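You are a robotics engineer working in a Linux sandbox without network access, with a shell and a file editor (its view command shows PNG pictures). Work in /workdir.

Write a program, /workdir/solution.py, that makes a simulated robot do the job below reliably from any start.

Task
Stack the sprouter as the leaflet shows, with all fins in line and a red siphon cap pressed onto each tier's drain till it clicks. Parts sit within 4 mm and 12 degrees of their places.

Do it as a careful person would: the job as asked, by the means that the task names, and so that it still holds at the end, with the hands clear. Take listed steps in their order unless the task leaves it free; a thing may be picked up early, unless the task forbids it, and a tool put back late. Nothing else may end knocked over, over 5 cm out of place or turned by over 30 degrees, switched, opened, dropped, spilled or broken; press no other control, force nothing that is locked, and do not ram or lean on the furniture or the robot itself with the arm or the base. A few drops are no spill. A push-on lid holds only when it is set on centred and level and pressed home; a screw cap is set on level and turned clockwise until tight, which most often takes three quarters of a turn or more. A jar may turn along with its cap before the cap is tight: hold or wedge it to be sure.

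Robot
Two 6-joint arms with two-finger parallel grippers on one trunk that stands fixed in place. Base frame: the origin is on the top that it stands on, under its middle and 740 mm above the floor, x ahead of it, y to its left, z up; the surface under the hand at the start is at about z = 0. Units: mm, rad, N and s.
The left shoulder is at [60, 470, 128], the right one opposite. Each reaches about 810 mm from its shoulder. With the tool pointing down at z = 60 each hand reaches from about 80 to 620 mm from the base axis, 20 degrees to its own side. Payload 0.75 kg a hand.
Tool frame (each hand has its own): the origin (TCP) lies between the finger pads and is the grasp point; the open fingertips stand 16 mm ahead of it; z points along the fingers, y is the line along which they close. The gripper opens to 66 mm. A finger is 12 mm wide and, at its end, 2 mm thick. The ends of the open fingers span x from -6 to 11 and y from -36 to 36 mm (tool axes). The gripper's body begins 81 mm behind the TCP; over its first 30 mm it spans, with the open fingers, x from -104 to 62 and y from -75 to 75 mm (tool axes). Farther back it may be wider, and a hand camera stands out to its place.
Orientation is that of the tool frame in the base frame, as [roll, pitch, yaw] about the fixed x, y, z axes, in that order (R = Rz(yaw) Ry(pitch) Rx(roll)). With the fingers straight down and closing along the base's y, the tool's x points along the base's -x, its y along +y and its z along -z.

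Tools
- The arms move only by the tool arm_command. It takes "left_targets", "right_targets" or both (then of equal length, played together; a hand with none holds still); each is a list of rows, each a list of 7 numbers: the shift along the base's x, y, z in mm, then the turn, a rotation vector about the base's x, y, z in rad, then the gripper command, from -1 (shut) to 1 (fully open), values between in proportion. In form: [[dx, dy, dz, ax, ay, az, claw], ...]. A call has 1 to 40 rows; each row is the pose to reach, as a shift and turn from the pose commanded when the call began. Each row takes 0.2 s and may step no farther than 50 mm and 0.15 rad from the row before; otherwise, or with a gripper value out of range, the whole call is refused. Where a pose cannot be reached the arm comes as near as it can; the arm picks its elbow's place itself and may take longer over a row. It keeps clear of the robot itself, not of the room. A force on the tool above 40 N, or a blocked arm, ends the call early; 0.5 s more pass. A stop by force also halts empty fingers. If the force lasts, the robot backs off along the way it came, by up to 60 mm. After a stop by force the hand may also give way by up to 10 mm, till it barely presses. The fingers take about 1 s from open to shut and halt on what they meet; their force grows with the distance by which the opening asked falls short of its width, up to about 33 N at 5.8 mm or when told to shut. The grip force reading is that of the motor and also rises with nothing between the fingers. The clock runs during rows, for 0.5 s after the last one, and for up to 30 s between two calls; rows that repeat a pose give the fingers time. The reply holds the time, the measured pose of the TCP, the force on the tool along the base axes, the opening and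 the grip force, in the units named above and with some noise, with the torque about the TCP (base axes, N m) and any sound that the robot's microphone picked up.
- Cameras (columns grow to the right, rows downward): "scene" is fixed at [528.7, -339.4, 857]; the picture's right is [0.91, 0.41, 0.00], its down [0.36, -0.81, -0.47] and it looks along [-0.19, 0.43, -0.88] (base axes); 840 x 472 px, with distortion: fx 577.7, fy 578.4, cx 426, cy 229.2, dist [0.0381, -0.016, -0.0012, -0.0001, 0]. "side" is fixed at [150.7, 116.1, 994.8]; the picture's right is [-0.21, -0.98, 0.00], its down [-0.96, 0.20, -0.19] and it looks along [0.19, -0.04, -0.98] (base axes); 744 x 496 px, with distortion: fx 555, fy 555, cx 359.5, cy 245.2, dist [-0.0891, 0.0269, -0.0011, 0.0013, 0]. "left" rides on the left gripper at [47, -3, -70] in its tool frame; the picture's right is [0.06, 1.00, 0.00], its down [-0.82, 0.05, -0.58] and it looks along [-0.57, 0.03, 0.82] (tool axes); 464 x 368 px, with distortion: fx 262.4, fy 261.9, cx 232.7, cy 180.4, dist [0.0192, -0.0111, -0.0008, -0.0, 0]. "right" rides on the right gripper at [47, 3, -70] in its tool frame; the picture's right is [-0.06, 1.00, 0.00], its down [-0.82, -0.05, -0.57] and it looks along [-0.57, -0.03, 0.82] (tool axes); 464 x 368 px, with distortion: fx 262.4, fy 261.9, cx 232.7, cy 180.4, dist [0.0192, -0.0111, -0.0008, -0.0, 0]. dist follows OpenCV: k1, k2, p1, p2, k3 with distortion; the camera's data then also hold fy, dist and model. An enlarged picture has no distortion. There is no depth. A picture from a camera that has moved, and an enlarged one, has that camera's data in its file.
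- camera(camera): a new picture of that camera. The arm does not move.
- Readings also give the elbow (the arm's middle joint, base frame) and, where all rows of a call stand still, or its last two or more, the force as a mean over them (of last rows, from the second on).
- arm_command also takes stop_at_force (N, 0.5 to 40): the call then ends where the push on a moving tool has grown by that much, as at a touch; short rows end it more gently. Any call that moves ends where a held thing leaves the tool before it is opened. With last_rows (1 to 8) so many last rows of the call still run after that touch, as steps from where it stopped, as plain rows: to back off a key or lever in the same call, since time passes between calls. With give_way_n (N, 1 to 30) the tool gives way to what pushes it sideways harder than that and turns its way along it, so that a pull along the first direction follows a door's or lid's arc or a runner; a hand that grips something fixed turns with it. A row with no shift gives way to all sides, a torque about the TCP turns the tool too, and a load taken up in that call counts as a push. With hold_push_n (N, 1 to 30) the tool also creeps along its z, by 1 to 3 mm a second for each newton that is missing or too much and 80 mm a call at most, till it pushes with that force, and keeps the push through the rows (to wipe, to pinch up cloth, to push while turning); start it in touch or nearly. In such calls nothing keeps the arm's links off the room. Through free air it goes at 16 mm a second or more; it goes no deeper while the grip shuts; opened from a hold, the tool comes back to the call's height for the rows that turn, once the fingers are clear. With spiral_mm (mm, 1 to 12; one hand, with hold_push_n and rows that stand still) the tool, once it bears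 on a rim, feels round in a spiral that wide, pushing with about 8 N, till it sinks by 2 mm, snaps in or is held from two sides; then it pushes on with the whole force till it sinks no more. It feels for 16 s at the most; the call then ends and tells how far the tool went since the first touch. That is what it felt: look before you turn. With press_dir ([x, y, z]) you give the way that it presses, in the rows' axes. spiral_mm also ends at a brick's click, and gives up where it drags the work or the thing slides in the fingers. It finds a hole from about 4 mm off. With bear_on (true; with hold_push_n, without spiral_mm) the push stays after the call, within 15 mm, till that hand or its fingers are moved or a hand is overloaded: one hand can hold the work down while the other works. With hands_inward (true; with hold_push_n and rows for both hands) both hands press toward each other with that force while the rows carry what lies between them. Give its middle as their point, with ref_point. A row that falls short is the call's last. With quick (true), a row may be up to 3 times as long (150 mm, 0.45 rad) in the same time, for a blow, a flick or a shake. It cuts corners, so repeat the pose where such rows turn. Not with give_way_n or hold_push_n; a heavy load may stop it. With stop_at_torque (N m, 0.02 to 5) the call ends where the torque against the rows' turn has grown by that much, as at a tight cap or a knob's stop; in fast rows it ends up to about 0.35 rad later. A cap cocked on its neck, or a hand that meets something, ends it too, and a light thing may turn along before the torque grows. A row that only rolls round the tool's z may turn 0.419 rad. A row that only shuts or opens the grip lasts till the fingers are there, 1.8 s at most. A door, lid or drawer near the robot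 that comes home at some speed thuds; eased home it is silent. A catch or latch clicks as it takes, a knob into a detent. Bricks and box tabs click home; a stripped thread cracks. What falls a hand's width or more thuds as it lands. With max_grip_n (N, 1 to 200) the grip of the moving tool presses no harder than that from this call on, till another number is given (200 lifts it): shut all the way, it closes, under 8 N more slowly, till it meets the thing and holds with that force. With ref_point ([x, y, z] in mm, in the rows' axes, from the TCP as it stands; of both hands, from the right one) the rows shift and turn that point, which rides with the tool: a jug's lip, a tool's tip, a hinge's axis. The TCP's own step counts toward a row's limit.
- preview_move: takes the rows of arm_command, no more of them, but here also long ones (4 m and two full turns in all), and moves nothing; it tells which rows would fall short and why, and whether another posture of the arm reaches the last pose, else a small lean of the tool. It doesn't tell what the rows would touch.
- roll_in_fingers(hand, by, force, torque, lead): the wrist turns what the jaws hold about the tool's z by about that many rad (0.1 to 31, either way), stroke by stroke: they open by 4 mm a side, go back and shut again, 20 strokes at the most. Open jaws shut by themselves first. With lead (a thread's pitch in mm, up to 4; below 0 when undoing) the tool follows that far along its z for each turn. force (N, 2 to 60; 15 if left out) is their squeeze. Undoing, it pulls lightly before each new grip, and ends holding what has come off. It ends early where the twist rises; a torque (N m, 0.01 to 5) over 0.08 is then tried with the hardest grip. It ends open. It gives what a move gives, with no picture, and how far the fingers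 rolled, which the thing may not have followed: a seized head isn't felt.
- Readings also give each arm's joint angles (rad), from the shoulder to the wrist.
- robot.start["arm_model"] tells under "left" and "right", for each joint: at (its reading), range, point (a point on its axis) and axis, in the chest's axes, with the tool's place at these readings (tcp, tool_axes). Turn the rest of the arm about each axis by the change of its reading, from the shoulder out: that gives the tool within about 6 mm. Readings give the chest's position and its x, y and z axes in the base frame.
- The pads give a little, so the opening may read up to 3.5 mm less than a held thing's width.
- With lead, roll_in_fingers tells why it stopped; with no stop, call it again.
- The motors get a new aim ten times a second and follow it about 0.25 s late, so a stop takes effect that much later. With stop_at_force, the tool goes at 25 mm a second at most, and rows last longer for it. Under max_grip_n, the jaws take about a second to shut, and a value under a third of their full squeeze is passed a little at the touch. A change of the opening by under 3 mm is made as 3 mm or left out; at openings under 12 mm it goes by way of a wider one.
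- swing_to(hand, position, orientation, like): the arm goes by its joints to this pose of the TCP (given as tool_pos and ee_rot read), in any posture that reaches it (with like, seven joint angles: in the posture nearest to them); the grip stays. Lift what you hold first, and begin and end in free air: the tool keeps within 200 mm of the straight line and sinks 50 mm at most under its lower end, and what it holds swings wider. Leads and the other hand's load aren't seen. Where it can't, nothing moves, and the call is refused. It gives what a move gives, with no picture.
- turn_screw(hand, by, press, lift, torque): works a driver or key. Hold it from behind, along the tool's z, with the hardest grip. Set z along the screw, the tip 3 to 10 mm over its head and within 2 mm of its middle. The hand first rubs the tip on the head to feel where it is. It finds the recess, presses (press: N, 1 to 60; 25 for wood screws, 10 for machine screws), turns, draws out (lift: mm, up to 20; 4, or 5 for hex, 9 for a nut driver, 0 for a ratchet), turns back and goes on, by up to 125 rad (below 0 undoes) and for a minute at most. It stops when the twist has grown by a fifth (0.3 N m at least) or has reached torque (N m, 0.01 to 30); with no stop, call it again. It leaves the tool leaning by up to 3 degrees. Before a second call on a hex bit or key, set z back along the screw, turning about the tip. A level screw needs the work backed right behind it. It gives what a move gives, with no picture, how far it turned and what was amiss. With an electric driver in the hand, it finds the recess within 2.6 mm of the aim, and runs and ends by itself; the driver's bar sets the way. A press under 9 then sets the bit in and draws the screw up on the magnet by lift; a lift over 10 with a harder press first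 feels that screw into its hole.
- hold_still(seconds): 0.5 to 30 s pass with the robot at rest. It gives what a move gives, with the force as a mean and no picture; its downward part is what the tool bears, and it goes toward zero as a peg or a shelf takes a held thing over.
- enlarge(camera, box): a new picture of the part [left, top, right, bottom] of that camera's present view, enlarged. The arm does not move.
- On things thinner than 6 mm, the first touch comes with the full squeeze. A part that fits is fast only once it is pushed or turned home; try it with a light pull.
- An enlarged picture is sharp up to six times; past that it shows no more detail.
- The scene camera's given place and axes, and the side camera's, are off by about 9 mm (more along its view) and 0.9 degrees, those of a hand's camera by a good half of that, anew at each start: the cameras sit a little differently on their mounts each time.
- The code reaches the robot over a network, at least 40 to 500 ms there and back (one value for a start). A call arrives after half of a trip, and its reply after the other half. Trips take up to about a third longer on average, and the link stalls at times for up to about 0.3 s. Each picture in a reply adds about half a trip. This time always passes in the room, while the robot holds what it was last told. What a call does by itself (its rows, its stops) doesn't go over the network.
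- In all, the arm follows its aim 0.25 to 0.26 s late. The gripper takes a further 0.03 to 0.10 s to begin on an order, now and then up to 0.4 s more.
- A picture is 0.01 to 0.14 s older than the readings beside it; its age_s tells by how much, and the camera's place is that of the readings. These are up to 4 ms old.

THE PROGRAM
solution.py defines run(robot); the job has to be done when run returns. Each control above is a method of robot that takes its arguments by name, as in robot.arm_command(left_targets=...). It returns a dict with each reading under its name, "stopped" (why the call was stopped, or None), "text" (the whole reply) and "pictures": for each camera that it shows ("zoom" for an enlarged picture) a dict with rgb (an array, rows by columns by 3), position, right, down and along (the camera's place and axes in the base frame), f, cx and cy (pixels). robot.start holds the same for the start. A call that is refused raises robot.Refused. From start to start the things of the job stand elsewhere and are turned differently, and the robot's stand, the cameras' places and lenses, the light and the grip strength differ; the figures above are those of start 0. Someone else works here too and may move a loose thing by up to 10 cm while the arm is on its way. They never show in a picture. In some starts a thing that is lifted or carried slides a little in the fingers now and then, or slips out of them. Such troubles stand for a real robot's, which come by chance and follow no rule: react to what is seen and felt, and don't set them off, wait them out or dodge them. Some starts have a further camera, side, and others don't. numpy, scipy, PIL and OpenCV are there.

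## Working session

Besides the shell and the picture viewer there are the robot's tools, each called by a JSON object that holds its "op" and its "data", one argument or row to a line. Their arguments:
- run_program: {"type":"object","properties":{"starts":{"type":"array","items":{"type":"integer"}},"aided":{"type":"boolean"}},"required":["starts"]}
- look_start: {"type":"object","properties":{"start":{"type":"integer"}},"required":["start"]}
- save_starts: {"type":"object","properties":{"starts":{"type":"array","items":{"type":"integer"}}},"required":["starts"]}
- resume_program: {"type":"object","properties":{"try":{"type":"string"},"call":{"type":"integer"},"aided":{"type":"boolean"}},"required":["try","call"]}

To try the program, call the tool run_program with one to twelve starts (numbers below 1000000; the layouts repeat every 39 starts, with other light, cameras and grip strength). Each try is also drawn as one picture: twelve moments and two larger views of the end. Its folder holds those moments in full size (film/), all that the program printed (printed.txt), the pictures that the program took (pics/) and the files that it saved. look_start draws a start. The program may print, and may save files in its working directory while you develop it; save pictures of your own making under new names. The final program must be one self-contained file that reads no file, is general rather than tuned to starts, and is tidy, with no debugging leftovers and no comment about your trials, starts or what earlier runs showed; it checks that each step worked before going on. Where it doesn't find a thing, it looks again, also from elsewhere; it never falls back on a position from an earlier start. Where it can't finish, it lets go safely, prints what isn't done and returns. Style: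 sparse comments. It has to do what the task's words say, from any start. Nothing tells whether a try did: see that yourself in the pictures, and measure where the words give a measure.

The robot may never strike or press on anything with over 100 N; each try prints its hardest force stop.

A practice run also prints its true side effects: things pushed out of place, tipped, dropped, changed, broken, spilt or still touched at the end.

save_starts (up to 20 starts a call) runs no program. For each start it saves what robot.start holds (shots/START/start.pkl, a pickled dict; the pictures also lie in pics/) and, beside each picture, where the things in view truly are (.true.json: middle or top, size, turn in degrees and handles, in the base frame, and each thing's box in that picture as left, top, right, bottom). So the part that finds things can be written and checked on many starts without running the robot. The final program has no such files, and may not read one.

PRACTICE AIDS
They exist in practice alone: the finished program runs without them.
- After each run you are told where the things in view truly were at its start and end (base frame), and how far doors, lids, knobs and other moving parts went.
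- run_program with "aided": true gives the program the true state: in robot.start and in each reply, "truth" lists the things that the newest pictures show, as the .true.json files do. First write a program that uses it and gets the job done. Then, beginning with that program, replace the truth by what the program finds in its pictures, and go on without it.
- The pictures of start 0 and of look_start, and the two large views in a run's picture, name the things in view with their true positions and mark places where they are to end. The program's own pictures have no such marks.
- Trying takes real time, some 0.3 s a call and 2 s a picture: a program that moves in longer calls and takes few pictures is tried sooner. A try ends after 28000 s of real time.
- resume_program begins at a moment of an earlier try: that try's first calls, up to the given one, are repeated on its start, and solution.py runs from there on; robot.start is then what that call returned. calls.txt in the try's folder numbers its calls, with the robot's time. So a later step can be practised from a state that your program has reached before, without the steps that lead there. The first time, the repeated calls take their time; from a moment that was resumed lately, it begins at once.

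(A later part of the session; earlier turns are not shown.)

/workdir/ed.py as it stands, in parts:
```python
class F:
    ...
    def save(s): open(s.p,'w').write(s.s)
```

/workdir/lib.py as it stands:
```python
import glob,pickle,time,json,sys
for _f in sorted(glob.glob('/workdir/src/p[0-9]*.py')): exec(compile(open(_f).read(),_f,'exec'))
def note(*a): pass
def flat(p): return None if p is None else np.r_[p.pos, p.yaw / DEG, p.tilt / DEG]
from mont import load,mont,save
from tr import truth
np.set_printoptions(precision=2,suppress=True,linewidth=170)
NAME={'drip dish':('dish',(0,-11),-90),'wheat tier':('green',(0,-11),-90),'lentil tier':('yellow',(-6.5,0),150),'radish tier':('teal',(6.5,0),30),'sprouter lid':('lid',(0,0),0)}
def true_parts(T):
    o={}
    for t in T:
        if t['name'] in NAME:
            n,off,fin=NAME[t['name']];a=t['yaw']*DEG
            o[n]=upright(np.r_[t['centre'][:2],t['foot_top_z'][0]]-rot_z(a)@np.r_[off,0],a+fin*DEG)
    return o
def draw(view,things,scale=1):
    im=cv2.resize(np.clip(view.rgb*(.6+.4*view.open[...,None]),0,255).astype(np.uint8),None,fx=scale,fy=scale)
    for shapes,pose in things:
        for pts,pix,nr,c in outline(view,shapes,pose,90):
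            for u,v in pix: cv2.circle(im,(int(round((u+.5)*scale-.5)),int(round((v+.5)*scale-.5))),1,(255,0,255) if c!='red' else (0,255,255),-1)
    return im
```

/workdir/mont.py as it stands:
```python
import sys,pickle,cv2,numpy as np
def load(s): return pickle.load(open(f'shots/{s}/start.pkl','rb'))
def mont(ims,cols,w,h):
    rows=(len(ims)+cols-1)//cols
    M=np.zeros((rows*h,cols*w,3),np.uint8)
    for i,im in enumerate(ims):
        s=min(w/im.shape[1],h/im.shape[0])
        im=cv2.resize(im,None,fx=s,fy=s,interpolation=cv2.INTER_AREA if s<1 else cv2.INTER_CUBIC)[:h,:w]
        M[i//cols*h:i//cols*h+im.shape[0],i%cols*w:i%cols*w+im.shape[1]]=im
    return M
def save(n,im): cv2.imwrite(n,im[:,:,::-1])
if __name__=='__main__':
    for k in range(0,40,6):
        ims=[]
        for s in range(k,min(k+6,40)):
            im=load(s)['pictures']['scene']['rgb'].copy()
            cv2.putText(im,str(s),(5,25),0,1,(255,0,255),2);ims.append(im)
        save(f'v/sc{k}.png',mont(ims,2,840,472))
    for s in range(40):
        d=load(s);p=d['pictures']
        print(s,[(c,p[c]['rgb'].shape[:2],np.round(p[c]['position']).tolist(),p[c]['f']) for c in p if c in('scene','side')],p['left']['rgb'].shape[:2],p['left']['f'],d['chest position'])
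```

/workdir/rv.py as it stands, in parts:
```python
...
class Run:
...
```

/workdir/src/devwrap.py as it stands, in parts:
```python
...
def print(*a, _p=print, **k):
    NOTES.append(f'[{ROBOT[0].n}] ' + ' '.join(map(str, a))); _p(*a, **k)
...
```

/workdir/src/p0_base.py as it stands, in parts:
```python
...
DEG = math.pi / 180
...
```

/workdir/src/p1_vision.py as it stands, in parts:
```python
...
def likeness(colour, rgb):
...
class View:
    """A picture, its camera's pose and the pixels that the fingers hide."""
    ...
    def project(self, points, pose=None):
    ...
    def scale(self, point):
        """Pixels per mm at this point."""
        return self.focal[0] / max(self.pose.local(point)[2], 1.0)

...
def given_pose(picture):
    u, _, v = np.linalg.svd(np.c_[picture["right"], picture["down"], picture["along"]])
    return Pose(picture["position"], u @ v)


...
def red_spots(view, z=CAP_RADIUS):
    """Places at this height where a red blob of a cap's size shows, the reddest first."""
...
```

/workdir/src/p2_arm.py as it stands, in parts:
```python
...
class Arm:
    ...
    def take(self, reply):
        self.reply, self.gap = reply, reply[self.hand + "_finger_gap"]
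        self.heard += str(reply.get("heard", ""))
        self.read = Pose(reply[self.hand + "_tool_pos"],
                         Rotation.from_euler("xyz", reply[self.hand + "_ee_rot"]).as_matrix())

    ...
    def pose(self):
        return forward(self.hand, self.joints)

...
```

{"op": "run_program", "data": {
  "starts": [72,73,74,75,76,77,80,81,82,88],
  "aided": true
}}

```text
start 72: the program ran to its end; ended at 1247 s after 842 calls; force stops 0; side effects: none; picture: runs/023_start72/film.png
truly, at the start (base frame, mm): drip dish middle [234.0, 112.0, 20.0], turned 93.0 degrees; wheat tier middle [241.0, -86.0, 21.0], turned 127.0 degrees; lentil tier middle [460.0, 216.0, 21.0], turned -32.0 degrees; radish tier middle [181.0, 311.0, 21.0], turned 68.0 degrees; sprouter lid middle [454.0, 25.0, 17.0], turned -108.0 degrees; siphon cap middle [520.0, -148.0, 9.0], turned 90.0 degrees; siphon cap middle [494.0, -100.0, 9.0], turned -4.0 degrees; siphon cap middle [436.0, 440.0, 9.0], turned -63.0 degrees; pineapple cube middle [319.0, -255.0, 25.0], turned -89.0 degrees; carrot stub middle [382.0, -254.0, 19.0], turned -89.0 degrees; apple wedge middle [253.0, -252.0, 18.0], turned -68.0 degrees; cucumber round middle [445.0, -252.0, 24.0], turned -69.0 degrees; kale floret middle [510.0, -252.0, 23.0], turned -85.0 degrees; pineapple cube middle [318.0, -326.0, 25.0], turned -66.0 degrees; carrot stub middle [381.0, -325.0, 19.0], turned -111.0 degrees; shallow foil pan middle [382.0, -325.0, 11.0], turned -90.0 degrees
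truly, at the end (base frame, mm): drip dish middle [234.0, 113.0, 20.0], turned 92.0 degrees; wheat tier middle [234.0, 113.0, 54.0], turned 89.0 degrees; lentil tier middle [229.0, 116.0, 89.0], turned -148.0 degrees; radish tier middle [229.0, 110.0, 124.0], turned -27.0 degrees; sprouter lid middle [223.0, 112.0, 155.0], turned -133.0 degrees; siphon cap middle [238.0, 140.0, 123.0], turned -16.0 degrees; apple wedge middle [256.0, -397.0, 18.0], turned -109.0 degrees; pineapple cube middle [316.0, -395.0, 25.0], turned -105.0 degrees; apple wedge middle [253.0, -326.0, 18.0], turned -108.0 degrees; pineapple cube middle [318.0, -326.0, 25.0], turned -66.0 degrees; carrot stub middle [382.0, -395.0, 19.0], turned -70.0 degrees; week box middle [324.0, -650.0, 30.0], turned -90.0 degrees; carrot stub middle [381.0, -325.0, 19.0], turned -111.0 degrees; cucumber round middle [445.0, -397.0, 24.0], turned -70.0 degrees; shallow foil pan middle [382.0, -325.0, 11.0], turned -90.0 degrees; apple wedge middle [253.0, -252.0, 18.0], turned -68.0 degrees
Trying again: the cap 1 has moved.
Trying again: a cap was not where it had been.
Trying again: a cap was not where it had been.
Trying again: a cap was not where it had been.
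Trying again: a cap was not where it had been.
Trying again: a cap was not where it had been.
Trying again: a cap was not where it had been.
The sprouter is stacked and all three caps are on.
calls 842

start 73: the program ran to its end; ended at 869 s after 671 calls; force stops 0; side effects: none; picture: runs/023_start73/film.png
truly, at the start (base frame, mm): drip dish middle [278.0, 118.0, 20.0], turned 99.0 degrees; wheat tier middle [196.0, -54.0, 21.0], turned -78.0 degrees; lentil tier middle [472.0, 238.0, 21.0], turned -45.0 degrees; radish tier middle [184.0, 313.0, 21.0], turned 118.0 degrees; sprouter lid middle [482.0, 7.0, 17.0], turned -84.0 degrees; siphon cap middle [398.0, -100.0, 9.0], turned 15.0 degrees; siphon cap middle [521.0, -153.0, 9.0], turned -55.0 degrees; siphon cap middle [502.0, 444.0, 9.0], turned 179.0 degrees; pineapple cube middle [319.0, -255.0, 25.0], turned -89.0 degrees; apple wedge middle [253.0, -252.0, 18.0], turned -68.0 degrees; carrot stub middle [382.0, -254.0, 19.0], turned -89.0 degrees; sprouter leaflet middle [669.0, 100.0, 133.0], turned -90.0 degrees; cucumber round middle [445.0, -252.0, 24.0], turned -69.0 degrees; pineapple cube middle [318.0, -326.0, 25.0], turned -66.0 degrees; apple wedge middle [253.0, -326.0, 18.0], turned -108.0 degrees; carrot stub middle [381.0, -325.0, 19.0], turned -111.0 degrees
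truly, at the end (base frame, mm): drip dish middle [278.0, 117.0, 20.0], turned 99.0 degrees; wheat tier middle [278.0, 117.0, 54.0], turned 99.0 degrees; lentil tier middle [271.0, 119.0, 89.0], turned -141.0 degrees; radish tier middle [273.0, 112.0, 124.0], turned -20.0 degrees; sprouter lid middle [267.0, 115.0, 155.0], turned -81.0 degrees; siphon cap middle [286.0, 91.0, 88.0], turned -142.0 degrees; siphon cap middle [277.0, 144.0, 123.0], turned -34.0 degrees; siphon cap middle [236.0, 110.0, 53.0], turned -62.0 degrees; apple wedge middle [256.0, -397.0, 18.0], turned -109.0 degrees; pineapple cube middle [316.0, -395.0, 25.0], turned -105.0 degrees; apple wedge middle [253.0, -326.0, 18.0], turned -108.0 degrees; pineapple cube middle [318.0, -326.0, 25.0], turned -66.0 degrees; carrot stub middle [382.0, -395.0, 19.0], turned -70.0 degrees; week box middle [324.0, -650.0, 30.0], turned -90.0 degrees; carrot stub middle [381.0, -325.0, 19.0], turned -111.0 degrees; cucumber round middle [445.0, -397.0, 24.0], turned -70.0 degrees
The sprouter is stacked and all three caps are on.
calls 671

start 74: the program ran to its end; ended at 1124 s after 741 calls; force stops 0; side effects: none; picture: runs/023_start74/film.png
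truly, at the start (base frame, mm): drip dish middle [278.0, 139.0, 20.0], turned -73.0 degrees; wheat tier middle [199.0, -75.0, 21.0], turned 61.0 degrees; lentil tier middle [475.0, 194.0, 21.0], turned -40.0 degrees; radish tier middle [265.0, 350.0, 21.0], turned -98.0 degrees; sprouter lid middle [465.0, -10.0, 17.0], turned -105.0 degrees; siphon cap middle [460.0, -122.0, 9.0], turned -4.0 degrees; siphon cap middle [531.0, -139.0, 9.0], turned 112.0 degrees; siphon cap middle [447.0, 315.0, 9.0], turned -59.0 degrees; pineapple cube middle [319.0, -255.0, 25.0], turned -89.0 degrees; carrot stub middle [381.0, -254.0, 19.0], turned -89.0 degrees; apple wedge middle [253.0, -252.0, 18.0], turned -68.0 degrees; cucumber round middle [445.0, -252.0, 24.0], turned -69.0 degrees; pineapple cube middle [318.0, -326.0, 25.0], turned -66.0 degrees; carrot stub middle [381.0, -325.0, 19.0], turned -111.0 degrees; kale floret middle [510.0, -253.0, 23.0], turned -85.0 degrees; shallow foil pan middle [382.0, -325.0, 11.0], turned -90.0 degrees
truly, at the end (base frame, mm): drip dish middle [278.0, 139.0, 20.0], turned -73.0 degrees; wheat tier middle [277.0, 139.0, 54.0], turned -73.0 degrees; lentil tier middle [284.0, 137.0, 89.0], turned 47.0 degrees; radish tier middle [282.0, 142.0, 124.0], turned 167.0 degrees; sprouter lid middle [289.0, 141.0, 155.0], turned -118.0 degrees; siphon cap middle [317.0, 152.0, 53.0], turned 89.0 degrees; siphon cap middle [266.0, 163.0, 88.0], turned -119.0 degrees; apple wedge middle [255.0, -397.0, 18.0], turned -109.0 degrees; pineapple cube middle [316.0, -395.0, 25.0], turned -105.0 degrees; pineapple cube middle [318.0, -326.0, 25.0], turned -66.0 degrees; carrot stub middle [382.0, -395.0, 19.0], turned -70.0 degrees; apple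 wedge middle [253.0, -326.0, 18.0], turned -108.0 degrees; week box middle [324.0, -650.0, 30.0], turned -90.0 degrees; carrot stub middle [381.0, -325.0, 19.0], turned -111.0 degrees; cucumber round middle [445.0, -397.0, 24.0], turned -70.0 degrees; shallow foil pan middle [382.0, -325.0, 11.0], turned -90.0 degrees
Trying again: the green has moved.
The sprouter is stacked and all three caps are on.
calls 741

start 75: the program ran to its end; ended at 1122 s after 696 calls; force stops 0; side effects: none; picture: runs/023_start75/film.png
truly, at the start (base frame, mm): drip dish middle [271.0, 90.0, 20.0], turned -84.0 degrees; wheat tier middle [244.0, -95.0, 21.0], turned 172.0 degrees; lentil tier middle [462.0, 211.0, 21.0], turned -52.0 degrees; radish tier middle [261.0, 299.0, 21.0], turned -125.0 degrees; sprouter lid middle [472.0, 18.0, 17.0], turned -80.0 degrees; siphon cap middle [367.0, -105.0, 9.0], turned -65.0 degrees; siphon cap middle [435.0, -140.0, 9.0], turned -9.0 degrees; siphon cap middle [369.0, 447.0, 9.0], turned 138.0 degrees; pineapple cube middle [319.0, -255.0, 25.0], turned -89.0 degrees; carrot stub middle [381.0, -254.0, 19.0], turned -89.0 degrees; cucumber round middle [445.0, -252.0, 24.0], turned -69.0 degrees; apple wedge middle [253.0, -252.0, 18.0], turned -68.0 degrees; kale floret middle [510.0, -253.0, 23.0], turned -85.0 degrees; pineapple cube middle [318.0, -326.0, 25.0], turned -66.0 degrees; carrot stub middle [381.0, -325.0, 19.0], turned -111.0 degrees; shallow foil pan middle [382.0, -325.0, 11.0], turned -90.0 degrees
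truly, at the end (base frame, mm): drip dish middle [271.0, 90.0, 20.0], turned -84.0 degrees; wheat tier middle [271.0, 89.0, 54.0], turned -84.0 degrees; lentil tier middle [276.0, 87.0, 89.0], turned 36.0 degrees; radish tier middle [276.0, 94.0, 124.0], turned 156.0 degrees; sprouter lid middle [282.0, 92.0, 155.0], turned -84.0 degrees; siphon cap middle [269.0, 63.0, 123.0], turned -6.0 degrees; siphon cap middle [264.0, 116.0, 88.0], turned 22.0 degrees; apple wedge middle [255.0, -397.0, 18.0], turned -109.0 degrees; pineapple cube middle [316.0, -395.0, 25.0], turned -105.0 degrees; apple wedge middle [253.0, -326.0, 18.0], turned -108.0 degrees; pineapple cube middle [318.0, -326.0, 25.0], turned -66.0 degrees; carrot stub middle [382.0, -395.0, 19.0], turned -70.0 degrees; week box middle [324.0, -650.0, 30.0], turned -90.0 degrees; carrot stub middle [381.0, -325.0, 19.0], turned -111.0 degrees; cucumber round middle [445.0, -397.0, 24.0], turned -70.0 degrees; shallow foil pan middle [382.0, -325.0, 11.0], turned -90.0 degrees
Trying again: the green has moved.
The sprouter is stacked and all three caps are on.
calls 696

start 76: the program ran to its end; ended at 1016 s after 685 calls; force stops 1, the hardest at 40 N; side effects: none; picture: runs/023_start76/film.png
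truly, at the start (base frame, mm): drip dish middle [261.0, 90.0, 20.0], turned 131.0 degrees; wheat tier middle [238.0, -101.0, 21.0], turned -78.0 degrees; lentil tier middle [475.0, 208.0, 21.0], turned -40.0 degrees; radish tier middle [154.0, 291.0, 21.0], turned -158.0 degrees; sprouter lid middle [458.0, -8.0, 17.0], turned -85.0 degrees; siphon cap middle [358.0, -121.0, 9.0], turned 128.0 degrees; siphon cap middle [447.0, -149.0, 9.0], turned -57.0 degrees; siphon cap middle [359.0, 335.0, 9.0], turned -98.0 degrees; pineapple cube middle [319.0, -255.0, 25.0], turned -89.0 degrees; carrot stub middle [382.0, -254.0, 19.0], turned -89.0 degrees; cucumber round middle [445.0, -252.0, 24.0], turned -69.0 degrees; apple wedge middle [253.0, -252.0, 18.0], turned -68.0 degrees; kale floret middle [510.0, -252.0, 23.0], turned -85.0 degrees; pineapple cube middle [318.0, -326.0, 25.0], turned -66.0 degrees; carrot stub middle [381.0, -325.0, 19.0], turned -111.0 degrees; shallow foil pan middle [382.0, -325.0, 11.0], turned -90.0 degrees
truly, at the end (base frame, mm): drip dish middle [262.0, 89.0, 20.0], turned 130.0 degrees; wheat tier middle [263.0, 88.0, 54.0], turned 130.0 degrees; lentil tier middle [257.0, 88.0, 89.0], turned -110.0 degrees; radish tier middle [261.0, 84.0, 124.0], turned 10.0 degrees; sprouter lid middle [254.0, 82.0, 155.0], turned -95.0 degrees; siphon cap middle [249.0, 113.0, 123.0], turned -19.0 degrees; siphon cap middle [284.0, 71.0, 88.0], turned -89.0 degrees; siphon cap middle [230.0, 61.0, 53.0], turned 55.0 degrees; apple wedge middle [256.0, -397.0, 18.0], turned -109.0 degrees; pineapple cube middle [316.0, -395.0, 25.0], turned -105.0 degrees; apple wedge middle [253.0, -326.0, 18.0], turned -108.0 degrees; pineapple cube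 middle [318.0, -326.0, 25.0], turned -66.0 degrees; carrot stub middle [382.0, -395.0, 19.0], turned -70.0 degrees; week box middle [324.0, -650.0, 30.0], turned -90.0 degrees; carrot stub middle [381.0, -325.0, 19.0], turned -111.0 degrees; cucumber round middle [445.0, -397.0, 24.0], turned -70.0 degrees
Trying again: the left arm stopped: stopped in row 4 (left hand): the force on the tool passed its limit at 40 N (the readings are from after the stop); the commanded pose is now the measured one.
Trying again: something is in the way of the left hand.
The sprouter is stacked and all three caps are on.
calls 685

start 77: the program ran to its end; ended at 1296 s after 711 calls; force stops 0; side effects: none; picture: runs/023_start77/film.png
truly, at the start (base frame, mm): drip dish middle [297.0, 104.0, 20.0], turned -84.0 degrees; wheat tier middle [276.0, -80.0, 21.0], turned -74.0 degrees; lentil tier middle [475.0, 194.0, 21.0], turned -40.0 degrees; radish tier middle [245.0, 368.0, 21.0], turned -177.0 degrees; sprouter lid middle [468.0, -17.0, 17.0], turned -93.0 degrees; siphon cap middle [499.0, -159.0, 9.0], turned -71.0 degrees; siphon cap middle [454.0, -169.0, 9.0], turned 163.0 degrees; siphon cap middle [345.0, 332.0, 9.0], turned 13.0 degrees; pineapple cube middle [319.0, -255.0, 25.0], turned -89.0 degrees; carrot stub middle [381.0, -254.0, 19.0], turned -89.0 degrees; apple wedge middle [253.0, -252.0, 18.0], turned -68.0 degrees; cucumber round middle [445.0, -252.0, 24.0], turned -69.0 degrees; kale floret middle [510.0, -253.0, 23.0], turned -85.0 degrees; pineapple cube middle [318.0, -326.0, 25.0], turned -66.0 degrees; carrot stub middle [381.0, -325.0, 19.0], turned -111.0 degrees; shallow foil pan middle [382.0, -325.0, 11.0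], turned -90.0 degrees
truly, at the end (base frame, mm): drip dish middle [297.0, 104.0, 20.0], turned -84.0 degrees; wheat tier middle [295.0, 103.0, 54.0], turned -83.0 degrees; lentil tier middle [301.0, 99.0, 89.0], turned 37.0 degrees; radish tier middle [300.0, 106.0, 124.0], turned 156.0 degrees; sprouter lid middle [306.0, 103.0, 155.0], turned -87.0 degrees; siphon cap middle [288.0, 128.0, 88.0], turned 23.0 degrees; siphon cap middle [294.0, 75.0, 123.0], turned 33.0 degrees; siphon cap middle [337.0, 108.0, 53.0], turned -133.0 degrees; apple wedge middle [255.0, -397.0, 18.0], turned -109.0 degrees; pineapple cube middle [316.0, -395.0, 25.0], turned -105.0 degrees; apple wedge middle [253.0, -326.0, 18.0], turned -108.0 degrees; pineapple cube middle [318.0, -326.0, 25.0], turned -66.0 degrees; carrot stub middle [382.0, -395.0, 19.0], turned -70.0 degrees; week box middle [324.0, -650.0, 30.0], turned -90.0 degrees; carrot stub middle [381.0, -325.0, 19.0], turned -111.0 degrees; cucumber round middle [445.0, -397.0, 24.0], turned -70.0 degrees
The sprouter is stacked and all three caps are on.
calls 711

start 80: the program ran to its end; ended at 1096 s after 696 calls; force stops 0; side effects: none; picture: runs/023_start80/film.png
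truly, at the start (base frame, mm): drip dish middle [279.0, 172.0, 20.0], turned -79.0 degrees; wheat tier middle [193.0, -45.0, 21.0], turned -102.0 degrees; lentil tier middle [475.0, 244.0, 21.0], turned -40.0 degrees; radish tier middle [248.0, 411.0, 21.0], turned -179.0 degrees; sprouter lid middle [474.0, 40.0, 17.0], turned -96.0 degrees; siphon cap middle [405.0, -110.0, 9.0], turned -132.0 degrees; siphon cap middle [467.0, -91.0, 9.0], turned 23.0 degrees; siphon cap middle [507.0, 427.0, 9.0], turned -128.0 degrees; pineapple cube middle [319.0, -205.0, 25.0], turned -89.0 degrees; carrot stub middle [381.0, -204.0, 19.0], turned -89.0 degrees; cucumber round middle [445.0, -202.0, 24.0], turned -69.0 degrees; apple wedge middle [253.0, -202.0, 18.0], turned -68.0 degrees; kale floret middle [510.0, -203.0, 23.0], turned -85.0 degrees; carrot stub middle [381.0, -275.0, 19.0], turned -111.0 degrees; pineapple cube middle [318.0, -276.0, 25.0], turned -66.0 degrees; shallow foil pan middle [382.0, -275.0, 11.0], turned -90.0 degrees
truly, at the end (base frame, mm): drip dish middle [279.0, 172.0, 20.0], turned -79.0 degrees; wheat tier middle [280.0, 172.0, 54.0], turned -77.0 degrees; lentil tier middle [286.0, 170.0, 89.0], turned 42.0 degrees; radish tier middle [285.0, 176.0, 124.0], turned 161.0 degrees; sprouter lid middle [291.0, 175.0, 155.0], turned -123.0 degrees; siphon cap middle [270.0, 197.0, 88.0], turned 178.0 degrees; siphon cap middle [281.0, 145.0, 123.0], turned 32.0 degrees; siphon cap middle [322.0, 181.0, 53.0], turned 66.0 degrees; apple wedge middle [255.0, -347.0, 18.0], turned -109.0 degrees; week box middle [324.0, -600.0, 30.0], turned -90.0 degrees; pineapple cube middle [316.0, -345.0, 25.0], turned -105.0 degrees; carrot stub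 middle [382.0, -345.0, 19.0], turned -70.0 degrees; apple wedge middle [253.0, -276.0, 18.0], turned -108.0 degrees; pineapple cube middle [318.0, -276.0, 25.0], turned -66.0 degrees; cucumber round middle [445.0, -347.0, 24.0], turned -70.0 degrees; carrot stub middle [381.0, -275.0, 19.0], turned -111.0 degrees
The sprouter is stacked and all three caps are on.
calls 696

start 81: the program ran to its end; ended at 881 s after 686 calls; force stops 0; side effects: none; picture: runs/023_start81/film.png
truly, at the start (base frame, mm): drip dish middle [285.0, 129.0, 20.0], turned -91.0 degrees; wheat tier middle [306.0, -78.0, 21.0], turned -69.0 degrees; lentil tier middle [475.0, 194.0, 21.0], turned -40.0 degrees; radish tier middle [261.0, 330.0, 21.0], turned 165.0 degrees; sprouter lid middle [491.0, 20.0, 17.0], turned -90.0 degrees; siphon cap middle [578.0, -151.0, 9.0], turned 20.0 degrees; siphon cap middle [484.0, -135.0, 9.0], turned 169.0 degrees; siphon cap middle [492.0, 323.0, 9.0], turned 116.0 degrees; pineapple cube middle [319.0, -255.0, 25.0], turned -89.0 degrees; carrot stub middle [382.0, -254.0, 19.0], turned -89.0 degrees; apple wedge middle [253.0, -252.0, 18.0], turned -68.0 degrees; cucumber round middle [445.0, -252.0, 24.0], turned -69.0 degrees; kale floret middle [510.0, -252.0, 23.0], turned -85.0 degrees; pineapple cube middle [318.0, -326.0, 25.0], turned -66.0 degrees; carrot stub middle [381.0, -325.0, 19.0], turned -111.0 degrees; shallow foil pan middle [382.0, -325.0, 11.0], turned -90.0 degrees
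truly, at the end (base frame, mm): drip dish middle [284.0, 129.0, 20.0], turned -91.0 degrees; wheat tier middle [283.0, 130.0, 54.0], turned -92.0 degrees; lentil tier middle [289.0, 125.0, 89.0], turned 28.0 degrees; radish tier middle [290.0, 131.0, 124.0], turned 149.0 degrees; sprouter lid middle [296.0, 128.0, 155.0], turned -92.0 degrees; siphon cap middle [280.0, 101.0, 123.0], turned -96.0 degrees; siphon cap middle [325.0, 129.0, 53.0], turned -7.0 degrees; siphon cap middle [280.0, 156.0, 88.0], turned 46.0 degrees; apple wedge middle [256.0, -397.0, 18.0], turned -109.0 degrees; pineapple cube middle [316.0, -395.0, 25.0], turned -105.0 degrees; apple wedge middle [253.0, -326.0, 18.0], turned -108.0 degrees; pineapple cube middle [318.0, -326.0, 25.0], turned -66.0 degrees; carrot stub middle [382.0, -395.0, 19.0], turned -70.0 degrees; week box middle [324.0, -650.0, 30.0], turned -90.0 degrees; carrot stub middle [381.0, -325.0, 19.0], turned -111.0 degrees; cucumber round middle [445.0, -397.0, 24.0], turned -70.0 degrees
The sprouter is stacked and all three caps are on.
calls 686

start 82: the program ran to its end; ended at 917 s after 679 calls; force stops 0; side effects: none; picture: runs/023_start82/film.png
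truly, at the start (base frame, mm): drip dish middle [292.0, 146.0, 20.0], turned -90.0 degrees; wheat tier middle [276.0, -23.0, 21.0], turned -64.0 degrees; lentil tier middle [475.0, 244.0, 21.0], turned -40.0 degrees; radish tier middle [180.0, 330.0, 21.0], turned -2.0 degrees; sprouter lid middle [479.0, 49.0, 17.0], turned -93.0 degrees; siphon cap middle [527.0, -108.0, 9.0], turned 13.0 degrees; siphon cap middle [425.0, -95.0, 9.0], turned 86.0 degrees; siphon cap middle [286.0, 349.0, 9.0], turned -177.0 degrees; carrot stub middle [382.0, -345.0, 19.0], turned -70.0 degrees; cucumber round middle [445.0, -347.0, 24.0], turned -70.0 degrees; pineapple cube middle [316.0, -345.0, 25.0], turned -105.0 degrees; week box middle [324.0, -600.0, 30.0], turned -90.0 degrees; kale floret middle [510.0, -348.0, 23.0], turned -108.0 degrees; carrot stub middle [381.0, -275.0, 19.0], turned -111.0 degrees; cucumber round middle [446.0, -274.0, 24.0], turned -103.0 degrees; pineapple cube middle [318.0, -276.0, 25.0], turned -66.0 degrees
truly, at the end (base frame, mm): drip dish middle [292.0, 145.0, 20.0], turned -90.0 degrees; wheat tier middle [291.0, 144.0, 54.0], turned -91.0 degrees; lentil tier middle [296.0, 141.0, 89.0], turned 30.0 degrees; radish tier middle [297.0, 149.0, 124.0], turned 150.0 degrees; sprouter lid middle [302.0, 145.0, 155.0], turned -89.0 degrees; siphon cap middle [287.0, 171.0, 88.0], turned -19.0 degrees; siphon cap middle [333.0, 144.0, 53.0], turned -89.0 degrees; siphon cap middle [287.0, 119.0, 123.0], turned 41.0 degrees; week box middle [324.0, -600.0, 30.0], turned -90.0 degrees; apple wedge middle [255.0, -347.0, 18.0], turned -109.0 degrees; pineapple cube middle [316.0, -345.0, 25.0], turned -105.0 degrees; carrot stub middle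 [382.0, -345.0, 19.0], turned -70.0 degrees; apple wedge middle [253.0, -276.0, 18.0], turned -108.0 degrees; pineapple cube middle [318.0, -276.0, 25.0], turned -66.0 degrees; cucumber round middle [445.0, -347.0, 24.0], turned -70.0 degrees; carrot stub middle [381.0, -275.0, 19.0], turned -111.0 degrees
The sprouter is stacked and all three caps are on.
calls 679

start 88: the program ran to its end; ended at 1031 s after 738 calls; force stops 0; side effects: none; picture: runs/023_start88/film.png
truly, at the start (base frame, mm): drip dish middle [268.0, 112.0, 20.0], turned -128.0 degrees; wheat tier middle [222.0, -92.0, 21.0], turned 75.0 degrees; lentil tier middle [475.0, 194.0, 21.0], turned -40.0 degrees; radish tier middle [228.0, 328.0, 21.0], turned 99.0 degrees; sprouter lid middle [457.0, -30.0, 17.0], turned -88.0 degrees; siphon cap middle [537.0, -133.0, 9.0], turned 12.0 degrees; siphon cap middle [405.0, -125.0, 9.0], turned -93.0 degrees; siphon cap middle [483.0, 325.0, 9.0], turned 17.0 degrees; pineapple cube middle [319.0, -255.0, 25.0], turned -89.0 degrees; carrot stub middle [382.0, -254.0, 19.0], turned -89.0 degrees; apple wedge middle [253.0, -252.0, 18.0], turned -68.0 degrees; cucumber round middle [445.0, -252.0, 24.0], turned -69.0 degrees; kale floret middle [510.0, -252.0, 23.0], turned -85.0 degrees; pineapple cube middle [318.0, -326.0, 25.0], turned -66.0 degrees; carrot stub middle [381.0, -325.0, 19.0], turned -111.0 degrees; shallow foil pan middle [382.0, -325.0, 11.0], turned -90.0 degrees
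truly, at the end (base frame, mm): drip dish middle [268.0, 114.0, 20.0], turned -128.0 degrees; wheat tier middle [267.0, 115.0, 54.0], turned -130.0 degrees; lentil tier middle [270.0, 109.0, 89.0], turned -10.0 degrees; radish tier middle [274.0, 114.0, 124.0], turned 112.0 degrees; sprouter lid middle [278.0, 109.0, 155.0], turned -83.0 degrees; siphon cap middle [248.0, 96.0, 123.0], turned -20.0 degrees; siphon cap middle [282.0, 139.0, 88.0], turned -31.0 degrees; siphon cap middle [300.0, 88.0, 53.0], turned -146.0 degrees; apple wedge middle [256.0, -397.0, 18.0], turned -109.0 degrees; pineapple cube middle [316.0, -395.0, 25.0], turned -105.0 degrees; apple wedge middle [253.0, -326.0, 18.0], turned -108.0 degrees; pineapple cube middle [318.0, -326.0, 25.0], turned -66.0 degrees; carrot stub middle [382.0, -395.0, 19.0], turned -70.0 degrees; week box middle [324.0, -650.0, 30.0], turned -90.0 degrees; carrot stub middle [381.0, -325.0, 19.0], turned -111.0 degrees; cucumber round middle [445.0, -397.0, 24.0], turned -70.0 degrees
The sprouter is stacked and all three caps are on.
calls 738
```

```bash
cd /workdir; python3 sm.py 023 | cut -c1-170
```

```text
023_start72 g(0.6,z0,-3°) y(0.5,z0,0°) t(0.4,z0,1°) l(0.6,z0,0°) F30@427 snap 22,34,26 picks 15
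      [179] Trying again: the cap 1 has moved.
      [183] spot moved cap 1 [270.7 396.    9. ]
      [295] no spot cap 2 [ 515.6 -147.2    9. ]
      [298] spot moved cap 2 [ 263.  -308.1    9. ]
      [300] no spot cap 2 None
      [304] no spot cap 2 None
      [304] Trying again: a cap was not where it had been.
      [526] no spot cap 4 [ 516.  -147.1    9. ]
      [529] spot moved cap 4 [ 263.3 -308.4    9. ]
      [531] no spot cap 4 None
      [535] no spot cap 4 None
      [535] Trying again: a cap was not where it had been.
      [542] no spot cap 5 [ 515.3 -147.3    9. ]
      [545] spot moved cap 5 [ 263.4 -308.8    9. ]
      [547] no spot cap 5 None
      [551] no spot cap 5 None
      [551] Trying again: a cap was not where it had been.
      [558] no spot cap 6 [ 515.2 -147.2    9. ]
      [561] spot moved cap 6 [ 263.7 -309.1    9. ]
      [563] no spot cap 6 None
      [567] no spot cap 6 None
      [567] Trying again: a cap was not where it had been.
      [574] no spot cap 7 [ 515.4 -147.3    9. ]
      [577] spot moved cap 7 [ 262.  -307.7    9. ]
      [579] no spot cap 7 None
      [583] no spot cap 7 None
      [583] Trying again: a cap was not where it had been.
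      [590] no spot cap 8 [ 514.8 -147.6    9. ]
      [593] no spot cap 8 None
      [601] Trying again: a cap was not where it had been.
023_start73 g(0.0,z0,0°) y(1.2,z0,0°) t(1.1,z0,1°) l(0.3,z0,0°) F25@379 snap 14,26,26 picks 14
023_start74 g(1.0,z0,0°) y(0.5,z0,-0°) t(1.7,z0,-0°) l(1.3,z0,-0°) F25@262 snap 34,26,10 picks 14
      [65] Trying again: the green has moved.
      [72] no rim green [169.7 -75.1   1.7 -29.9   1.2] 0.1
023_start75 g(1.0,z0,0°) y(0.8,z0,0°) t(0.2,z0,-0°) l(0.9,z0,0°) F27@246 snap 30,22,14 picks 13
      [64] Trying again: the green has moved.
      [69] no rim green [238.7 -86.4   1.   83.    0.6] 0.08
023_start76 g(1.4,z0,0°) y(1.2,z0,0°) t(1.4,z0,0°) l(0.4,z0,0°) F33@163 snap 26,26,18 picks 13
      [151] Trying again: the left arm stopped: stopped in row 4 (left hand): the force on the tool passed its limit at 40 N (the readin
      [163] Trying again: something is in the way of the left hand.
      [260] moved yellow [450.3 112.7   0.  109.5   0. ]
023_start77 g(2.2,z0,1°) y(2.8,z0,1°) t(2.7,z0,-0°) l(2.9,z0,-3°) F27@405 snap 30,26,14 picks 15
023_start80 g(1.0,z0,2°) y(1.1,z0,1°) t(1.4,z0,-0°) l(1.5,z0,1°) F24@423 snap 22,26,26 picks 13
023_start81 g(1.3,z0,-1°) y(0.8,z0,-1°) t(1.3,z0,-0°) l(1.3,z0,-1°) F29@383 snap 26,34,14 picks 14
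      [98] lowered green 5.4 [-0.8  0.2  5.8 -0.1  0.1 -0.1]
      [150] lowered cap 1 5.04 [ 0.1 -0.3  5.2 -0.  -0.1  0.1]
      [439] lowered teal 6.52 [-1.5  0.8  6.5 -0.3  0.1  0.1]
023_start82 g(1.6,z0,-1°) y(1.6,z0,0°) t(0.8,z0,0°) l(1.0,z0,1°) F25@209 snap 26,10,26 picks 13
023_start88 g(1.4,z0,-2°) y(0.7,z0,-2°) t(0.8,z0,-0°) l(2.2,z0,-0°) F23@637 snap 18,18,26 picks 15
      [675] moved lid [487.6  45.6   0.    0.    0. ]
```

```bash
cd /workdir; grep -n -B12 -A14 "arm stopped" runs/023_start76/notes.txt | cut -c1-170
```

```text
18-[104] placed green [-0.2 -0.6  1.3 -0.3  0.5]
19-[106]    spy green [260.6  79.2  33. ] true [262.0, 90.0, 54.0] 130.0 tilt 0 [33.0, 75.0] gap 65.7
20-[111] inspect cap 3 [368.5 330.2   9. ] [ 0.9 -0.5  0. ] 0.78
21-[111] plan cap 3 left 0.52 [371.4 328.7  20.7 153.1 180. ] [300. 300.   9. -60.  90.]
22-[115] confirm cap 3 [-0.5 -0.3  0. ] 0.78
23-[124] gripped cap 3 16.4 [ 1.3 -1.3  0.5 -0.3 -0.3 -0.1]
24-[128]    spy cap 3 [370.5 328.2  83.3] true [363.0, 333.0, 84.0] 152.0 tilt 90 [75.0, 93.0] gap 16.4
25-[134]    spy cap 3 [300.2 300.4  33.2] true [293.0, 304.0, 33.0] 127.0 tilt 90 [24.0, 43.0] gap 16.4
26-[139] lowered cap 3 -0.39 [ 0.   0.7 -0.4  0.  -0.2 -0.1]
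27-[144] inspect cap 3 [299.4 298.6   9. ] [ 0.5 -0.9  0. ] 0.9
28-[144] plan cap 3 left 1.03 [305.  289.   15.5 120.4 135. ] [ 350.   200.    12.5 -120.     0. ]
29-[149] confirm cap 3 [-0.2 -0.2 -0. ] 0.88
30:[151] Trying again: the left arm stopped: stopped in row 4 (left hand): the force on the tool passed its limit at 40 N (the readings are from after the stop); the comm
31-[156] inspect cap 3 [299.4 298.5   9. ] [ 0.5 -0.9  0. ] 0.82
32-[156] plan cap 3 left 3.03 [305.  288.9  15.5 120.5 135. ] [ 350.   200.    12.5 -120.     0. ]
33-[161] confirm cap 3 [-0.1  0.1 -0. ] 0.92
34-[163] Trying again: something is in the way of the left hand.
35-[168] inspect cap 3 [299.4 298.5   9. ] [ 0.5 -0.9  0. ] 0.88
36-[168] plan cap 3 left 5.03 [305.  288.9  15.5 120.4 135. ] [ 350.   200.    12.5 -120.     0. ]
37-[172] confirm cap 3 [-0.2 -0.  -0. ] 0.93
38-[176] gripped cap 3 17.1 [ 0.5 -0.3 -0.2 -0.1 -0.1 -0.2]
39-[180]    spy cap 3 [300.4 297.5  84.5] true [292.0, 302.0, 84.0] -150.0 tilt 90 [73.0, 95.0] gap 17.1
40-[187]    spy cap 3 [349.7 199.3  36.9] true [343.0, 204.0, 36.0] 75.0 tilt 0 [23.0, 48.0] gap 17.1
41-[195] lowered cap 3 1.56 [ 0.9 -1.6  1.5 -0.9  0.4  0.7]
42-[200]       end 1.0
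43-[200] inspect cap 3 [350.9 198.   12.5] [0. 0. 1.] 0.97
44-[203] inspect green [258.4  78.3  32.7  39.5   0.2] 0.78 0.98
```

```bash
cd /workdir; cat > q30.py <<'E'
from rv import *
R=Run(sys.argv[1]);h=sys.argv[2];a=R.arms[h]
for n in range(int(sys.argv[3]),int(sys.argv[4])):
    t,kw,r=R.L[n]
    if t!='arm_command': print(n,t,kw.get('camera'));continue
    a.take(r);rows=kw.get(h+'_targets')
    print(n,len(rows or []),a.pose.pos.round(1),(a.joints/DEG).round(1),r[h+'_force'],'gap',a.gap,'last',np.round(rows[-1][:3],1) if rows else '', (r['stopped'] or '')[:30])
E
python3 q30.py 023_start76 left 144 177; sed -n 1,8p runs/023_start76/notes.txt | cut -c1-150; ls runs/023_start76/pics | head -5; ls runs/023_start76/film
```

```text
144 enlarge left
145 13 [305.  288.5  89.7] [-43.9  23.9  95.4  11.7 104.2  14.7] [-5.0, 6.8, 0.2] gap 31.9 last [ 23.8 -40.1 -43. ] 
146 5 [304.1 290.4  58.4] [-43.7  26.8  97.5  11.4  99.4  13.2] [-0.2, -0.7, 3.4] gap 31.9 last [ -1.9   5.  -33.8] 
147 2 [305.4 288.7  57. ] [-43.7  27.3  97.   11.3  99.5  13.2] [-5.4, 5.3, 1.5] gap 31.9 last [ 3.  -5.   0.5] 
148 camera left
149 enlarge left
150 5 [309.3 285.7  39.7] [-43.7  28.6  97.6  11.3  95.6  12.2] [-2.2, 2.0, 19.8] gap 31.9 last [ -3.4   3.3 -28.7] 
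151 4 [309.7 285.2  39.3] [-43.7  28.7  97.5  11.3  95.5  12.2] [-1.2, 1.7, -1.4] gap 31.9 last [-5.3  1.8 -9.9] stopped in row 4 (left hand): 
152 2 [309.6 285.3  39.4] [-43.7  28.7  97.5  11.3  95.6  12.2] [-1.8, 0.7, 0.4] gap 31.9 last [0. 0. 0.] 
153 8 [310.8 283.7 112. ] [-43.7  22.4  92.4  11.7 107.3  14.3] [0.2, 0.2, -4.1] gap 31.9 last [ 1.3 -1.4 78.9] 
154 9 [298.1 302.  144. ] [-38.1  -3.2 110.9   4.2  83.3  20.8] [5.0, -5.1, 1.0] gap 66.0 last [-16.   20.4  21.3] 
155 camera left
156 enlarge left
157 9 [305.6 288.5  89.5] [-43.8  24.   95.3  11.7 104.2  14.7] [-5.9, 5.8, -0.2] gap 31.9 last [ 10.7 -17.9 -51.1] 
158 5 [303.3 289.7  58.3] [-43.8  26.8  97.6  11.2  99.4  12.9] [0.1, -1.8, 2.3] gap 31.9 last [ -2.5   4.9 -33.6] 
159 2 [304.5 289.   57.1] [-43.8  27.2  97.2  11.2  99.4  13.1] [-5.6, 3.7, 1.7] gap 31.9 last [ 4.7 -3.2  0.7] 
160 camera left
161 enlarge left
162 5 [307.9 286.4  38.4] [-43.8  28.8  97.8  11.2  95.7  12.6] [-6.1, 4.5, 18.0] gap 31.9 last [ -3.3   2.  -29. ] 
163 4 [308.8 285.9  37.6] [-43.7  28.8  97.7  11.3  95.4  12.4] [-10.0, 10.2, 29.5] gap 31.9 last [-3.   2.5 -8.6] 
164 2 [309.1 285.8  37.6] [-43.8  28.9  97.7  11.4  95.4  12.4] [-10.3, 9.4, 29.1] gap 31.9 last [0. 0. 0.] 
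165 8 [304.5 289.5  95.3] [-43.8  24.2  94.5  11.7 106.4  14.6] [-0.6, -0.7, -4.9] gap 31.9 last [ 3.8 -3.5 82.5] 
166 9 [299.  301.7 143.1] [-38.   -2.9 110.8   4.2  83.3  21.1] [5.2, -5.0, 0.8] gap 66.0 last [-10.1  14.9  37.8] 
167 camera left
168 enlarge left
169 9 [304.1 288.2  89.1] [-44.   23.8  95.6  11.6 104.   14.3] [-6.4, 5.6, 1.1] gap 31.9 last [  9.8 -17.6 -50.2] 
170 5 [304.3 289.9  58. ] [-43.6  27.1  97.2  11.2  99.7  13.1] [0.0, -1.0, 2.5] gap 31.9 last [ -1.    5.2 -33.2] 
171 camera left
172 enlarge left
173 5 [304.5 290.   29.3] [-43.7  30.1  98.5  11.3  95.2  12.6] [-0.1, -0.8, 2.7] gap 31.9 last [ -0.9  -2.2 -28.4] 
174 4 [304.9 288.8  14.5] [-43.8  32.1  98.5  11.3  93.4  11.9] [0.2, 0.7, 2.0] gap 31.9 last [  1.5  -2.6 -13.3] 
175 2 [305.2 288.4  15.2] [-43.9  31.9  98.5  11.2  93.3  12.1] [4.4, -3.3, -4.6] gap 31.9 last [ 2.3 -0.2  7. ] 
176 3 [305.3 288.5  15.3] [-43.9  31.9  98.4  11.3  93.4  12.2] [2.4, -2.1, -0.6] gap 17.1 last [-0.8  0.7 -2.9] 
[27] calibrated right 9 [-0.3  0.   0.3  0.1  1.2 -1.2] ['dish', 'green', 'lid', 'yellow', 'teal']
[50] calibrated left 9 [ 1.1 -0.1 -0.3 -0.1 -2.6  4. ] ['dish', 'yellow', 'teal', 'green', 'lid']
[50] tied [-0.8 -2. ] [ 0.6  0.8 -0.1  0.3 -0.5 -0.3  0.7 -0.5 -1.7  6.1]
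[50] leaflet [580.   88.    0.   -1.5   0. ] 0.64
[50] cap spot [ 360.  -126.8    9. ] 14
[50] cap spot [ 447.6 -156.1    9. ] 7
[50] cap spot [367.4 330.5   9. ] 6
[56] inspect green [ 251.  -101.7    0.2 -168.8    0.5] 0.91 0.99
000_left.json
000_left.png
000_right.json
000_right.png
000_scene.json
00_0s.png
01_51s.png
02_170s.png
03_242s.png
04_393s.png
05_501s.png
06_593s.png
07_677s.png
08_802s.png
09_891s.png
10_997s.png
11_1016s.png
```

```bash
cd /workdir; cat lv.py; python3 - <<'E'
from rv import *
R=Run('023_start76')
for n in (106,128,134,143,148,155,160,167,171,180,187,260):
    T=R.L[n][2].get('truth') or []
    print(n,R.L[n][0],R.L[n][1].get('camera'),[(t['name'][:6],t['centre'],t['yaw'],t['tilt']) for t in T if any(w in t['name'] for w in('radish','lentil'))])
print([l for l in R.notes if 'teal' in l or 'yellow' in l][:12])
E
python3 lv.py 023_start76 3 464 368 134 143 148 155 160 171
```

```text
# lv.py run cols w h n1 n2 ... : pictures of calls n (as numbered in notes.txt) -> v/a.png
import sys,glob,pickle
from mont import *
def log(run): return [x for x in pickle.load(open(sorted(glob.glob(f'runs/{run}*'))[0]+'/log.pkl','rb')) if x[0]!='mark']
if __name__=='__main__':
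    L=log(sys.argv[1]);ims=[]
    for n in map(int,sys.argv[5:]):
        while not L[n][2].get('pictures'): n-=1
        for k,p in L[n][2]['pictures'].items():
            im=p['rgb'].copy();cv2.putText(im,f'{n} {k}',(3,14),0,.5,(255,0,255),1);ims.append(im)
    save('v/a.png',mont(ims,*map(int,sys.argv[2:5])));print(len(ims))
106 camera scene [('lentil', [475.0, 208.0, 21.0], -40.0, 0), ('radish', [154.0, 291.0, 21.0], -158.0, 0)]
128 camera scene [('lentil', [429.0, 130.0, 21.0], -39.0, 0), ('radish', [154.0, 291.0, 21.0], -158.0, 0)]
134 camera scene [('lentil', [429.0, 130.0, 21.0], -39.0, 0), ('radish', [154.0, 291.0, 21.0], -158.0, 0)]
143 camera left [('lentil', [429.0, 130.0, 21.0], -39.0, 0), ('radish', [154.0, 291.0, 21.0], -158.0, 0)]
148 camera left [('lentil', [429.0, 130.0, 21.0], -39.0, 0), ('radish', [154.0, 291.0, 21.0], -158.0, 0)]
155 camera left [('lentil', [434.0, 127.0, 21.0], -39.0, 0), ('radish', [154.0, 291.0, 21.0], -158.0, 0)]
160 camera left [('lentil', [434.0, 127.0, 21.0], -39.0, 0), ('radish', [154.0, 291.0, 21.0], -158.0, 0)]
167 camera left [('lentil', [439.0, 123.0, 22.0], -39.0, 1), ('radish', [154.0, 291.0, 21.0], -158.0, 0)]
171 camera left [('lentil', [439.0, 123.0, 22.0], -39.0, 1), ('radish', [154.0, 291.0, 21.0], -158.0, 0)]
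180 camera scene [('lentil', [439.0, 123.0, 22.0], -39.0, 1), ('radish', [154.0, 291.0, 21.0], -158.0, 0)]
187 camera scene [('lentil', [439.0, 123.0, 22.0], -39.0, 1), ('radish', [154.0, 291.0, 21.0], -158.0, 0)]
260 camera left [('lentil', [439.0, 123.0, 22.0], -39.0, 1), ('radish', [154.0, 291.0, 21.0], -158.0, 0)]
["[27] calibrated right 9 [-0.3  0.   0.3  0.1  1.2 -1.2] ['dish', 'green', 'lid', 'yellow', 'teal']", "[50] calibrated left 9 [ 1.1 -0.1 -0.3 -0.1 -2.6  4. ] ['dish', 'yellow', 'teal', 'green', 'lid']", '[260] moved yellow [450.3 112.7   0.  109.5   0. ]', '[263] inspect yellow [451.  111.1   2.8 110.    1.1] 0.88 0.91', '[266] plan yellow left 0.19 [479.9 166.9  35.1 155.  178.9] [258.2  78.2  68.   39.3   0. ]', '[270] confirm yellow [-0.8  1.  -0.1] 0.65', '[275] gripped yellow 1.6 [ 0.9 -1.1 -0.2  0.1  0.1 -0.1]', '[278]    spy yellow [451.3 110.   67.1] true [442.0, 121.0, 86.0] -39.0 tilt 1 [64.0, 108.0] gap 1.6', '[282]    spy yellow [234.9  82.9 122.8] true [233.0, 92.0, 143.0] -110.0 tilt 1 [120.0, 166.0] gap 1.6', '[301] lowered yellow 1.34 [ 0.  -0.1  1.3 -0.3 -0.2 -0.1]', '[306] inspect yellow [259.5  76.9  68.1  39.3   0.3] 0.91 0.84', '[306] placed yellow [ 0.2 -1.8  0.1  0.   0.3]']
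6
```

```bash
cd /workdir; cat > q31.py <<'E'
from rv import *
R=Run('023_start72')
print([l for l in R.notes if 'cap spot' in l])
ims=[]
for n,(t,kw,r) in enumerate(R.L):
    if t=='camera' and kw['camera']=='scene' and (n<3 or 515<n<522):
        p=r['pictures']['scene'];v=View(p,given_pose(p));print(n,[s.round() for s in red_spots(v)])
        c=v.project(np.array([520,-148,9.])).astype(int);ims.append(cv2.resize(p['rgb'][c[1]-40:c[1]+40,c[0]-50:c[0]+50],None,fx=5,fy=5,interpolation=0));full=p['rgb']
        m=likeness('red',v.rgb)[c[1]-25:c[1]+25,c[0]-25:c[0]+25];print((m>.5).sum(),m.max(), v.scale(np.array([520,-148,9.])))
save('v/a.png',mont([ims[0],ims[-1],full],3,500,400))
E
python3 q31.py
```

```text
['[50] cap spot [430.4 440.2   9. ] 7', '[50] cap spot [ 245.6 -239.8    9. ] 4', '[50] cap spot [ 487.9 -100.1    9. ] 3', '[524] cap spot [ 244.5 -244.7    9. ] 1', '[540] cap spot [ 243.7 -244.7    9. ] 1', '[556] cap spot [ 243.  -244.1    9. ] 1', '[572] cap spot [ 243.  -244.6    9. ] 1', '[588] cap spot [ 243.5 -244.9    9. ] 1', '[606] cap spot [ 514.6 -147.     9. ] 1']
521 [array([ 528., -152.,    9.]), array([ 253., -247.,    9.])]
66 1.0 0.4016069118813371
```

```bash
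cd /workdir; python3 - <<'E'
from rv import *
R=Run('023_start72')
for n in [*range(516,526),*range(598,607)]: print(n,R.L[n][0],R.L[n][1].get('camera'),end=' | ')
print([l for l in R.notes if 'leaflet' in l or 'tied' in l]); print(list(R.L[0][2]['pictures']))
for n in range(521,525):
    t,kw,r=R.L[n]
    if t=='camera':
        p=r['pictures'][kw['camera']];v=View(p,given_pose(p));print(n,kw,v.pose.pos,[s.round() for s in red_spots(v)])
E
```

```text
516 arm_command None | 517 arm_command None | 518 camera left | 519 enlarge left | 520 camera left | 521 camera scene | 522 arm_command None | 523 camera scene | 524 camera side | 525 arm_command None | 598 arm_command None | 599 arm_command None | 600 camera right | 601 enlarge right | 602 arm_command None | 603 arm_command None | 604 arm_command None | 605 camera scene | 606 camera side | ['[50] tied [0.2 0.3] [ 0.  -2.5  2.8 -2.4  1.1  0.5 -1.2 -0.7 -3.6 -1.8]', '[50] leaflet [568.  100.    0.   -0.8   0. ] 0.61']
['scene', 'right', 'left', 'side']
521 {'camera': 'scene'} [  -2.8 1151.9  790.7] [array([ 528., -152.,    9.]), array([ 253., -247.,    9.])]
523 {'camera': 'scene'} [  -2.8 1151.9  790.7] [array([ 255., -248.,    9.])]
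524 {'camera': 'side'} [ -36.4 -405.   788.1] [array([ 367., 1115.,    9.]), array([ 521., -140.,    9.]), array([545., 843.,   9.]), array([248., 987.,   9.])]
```

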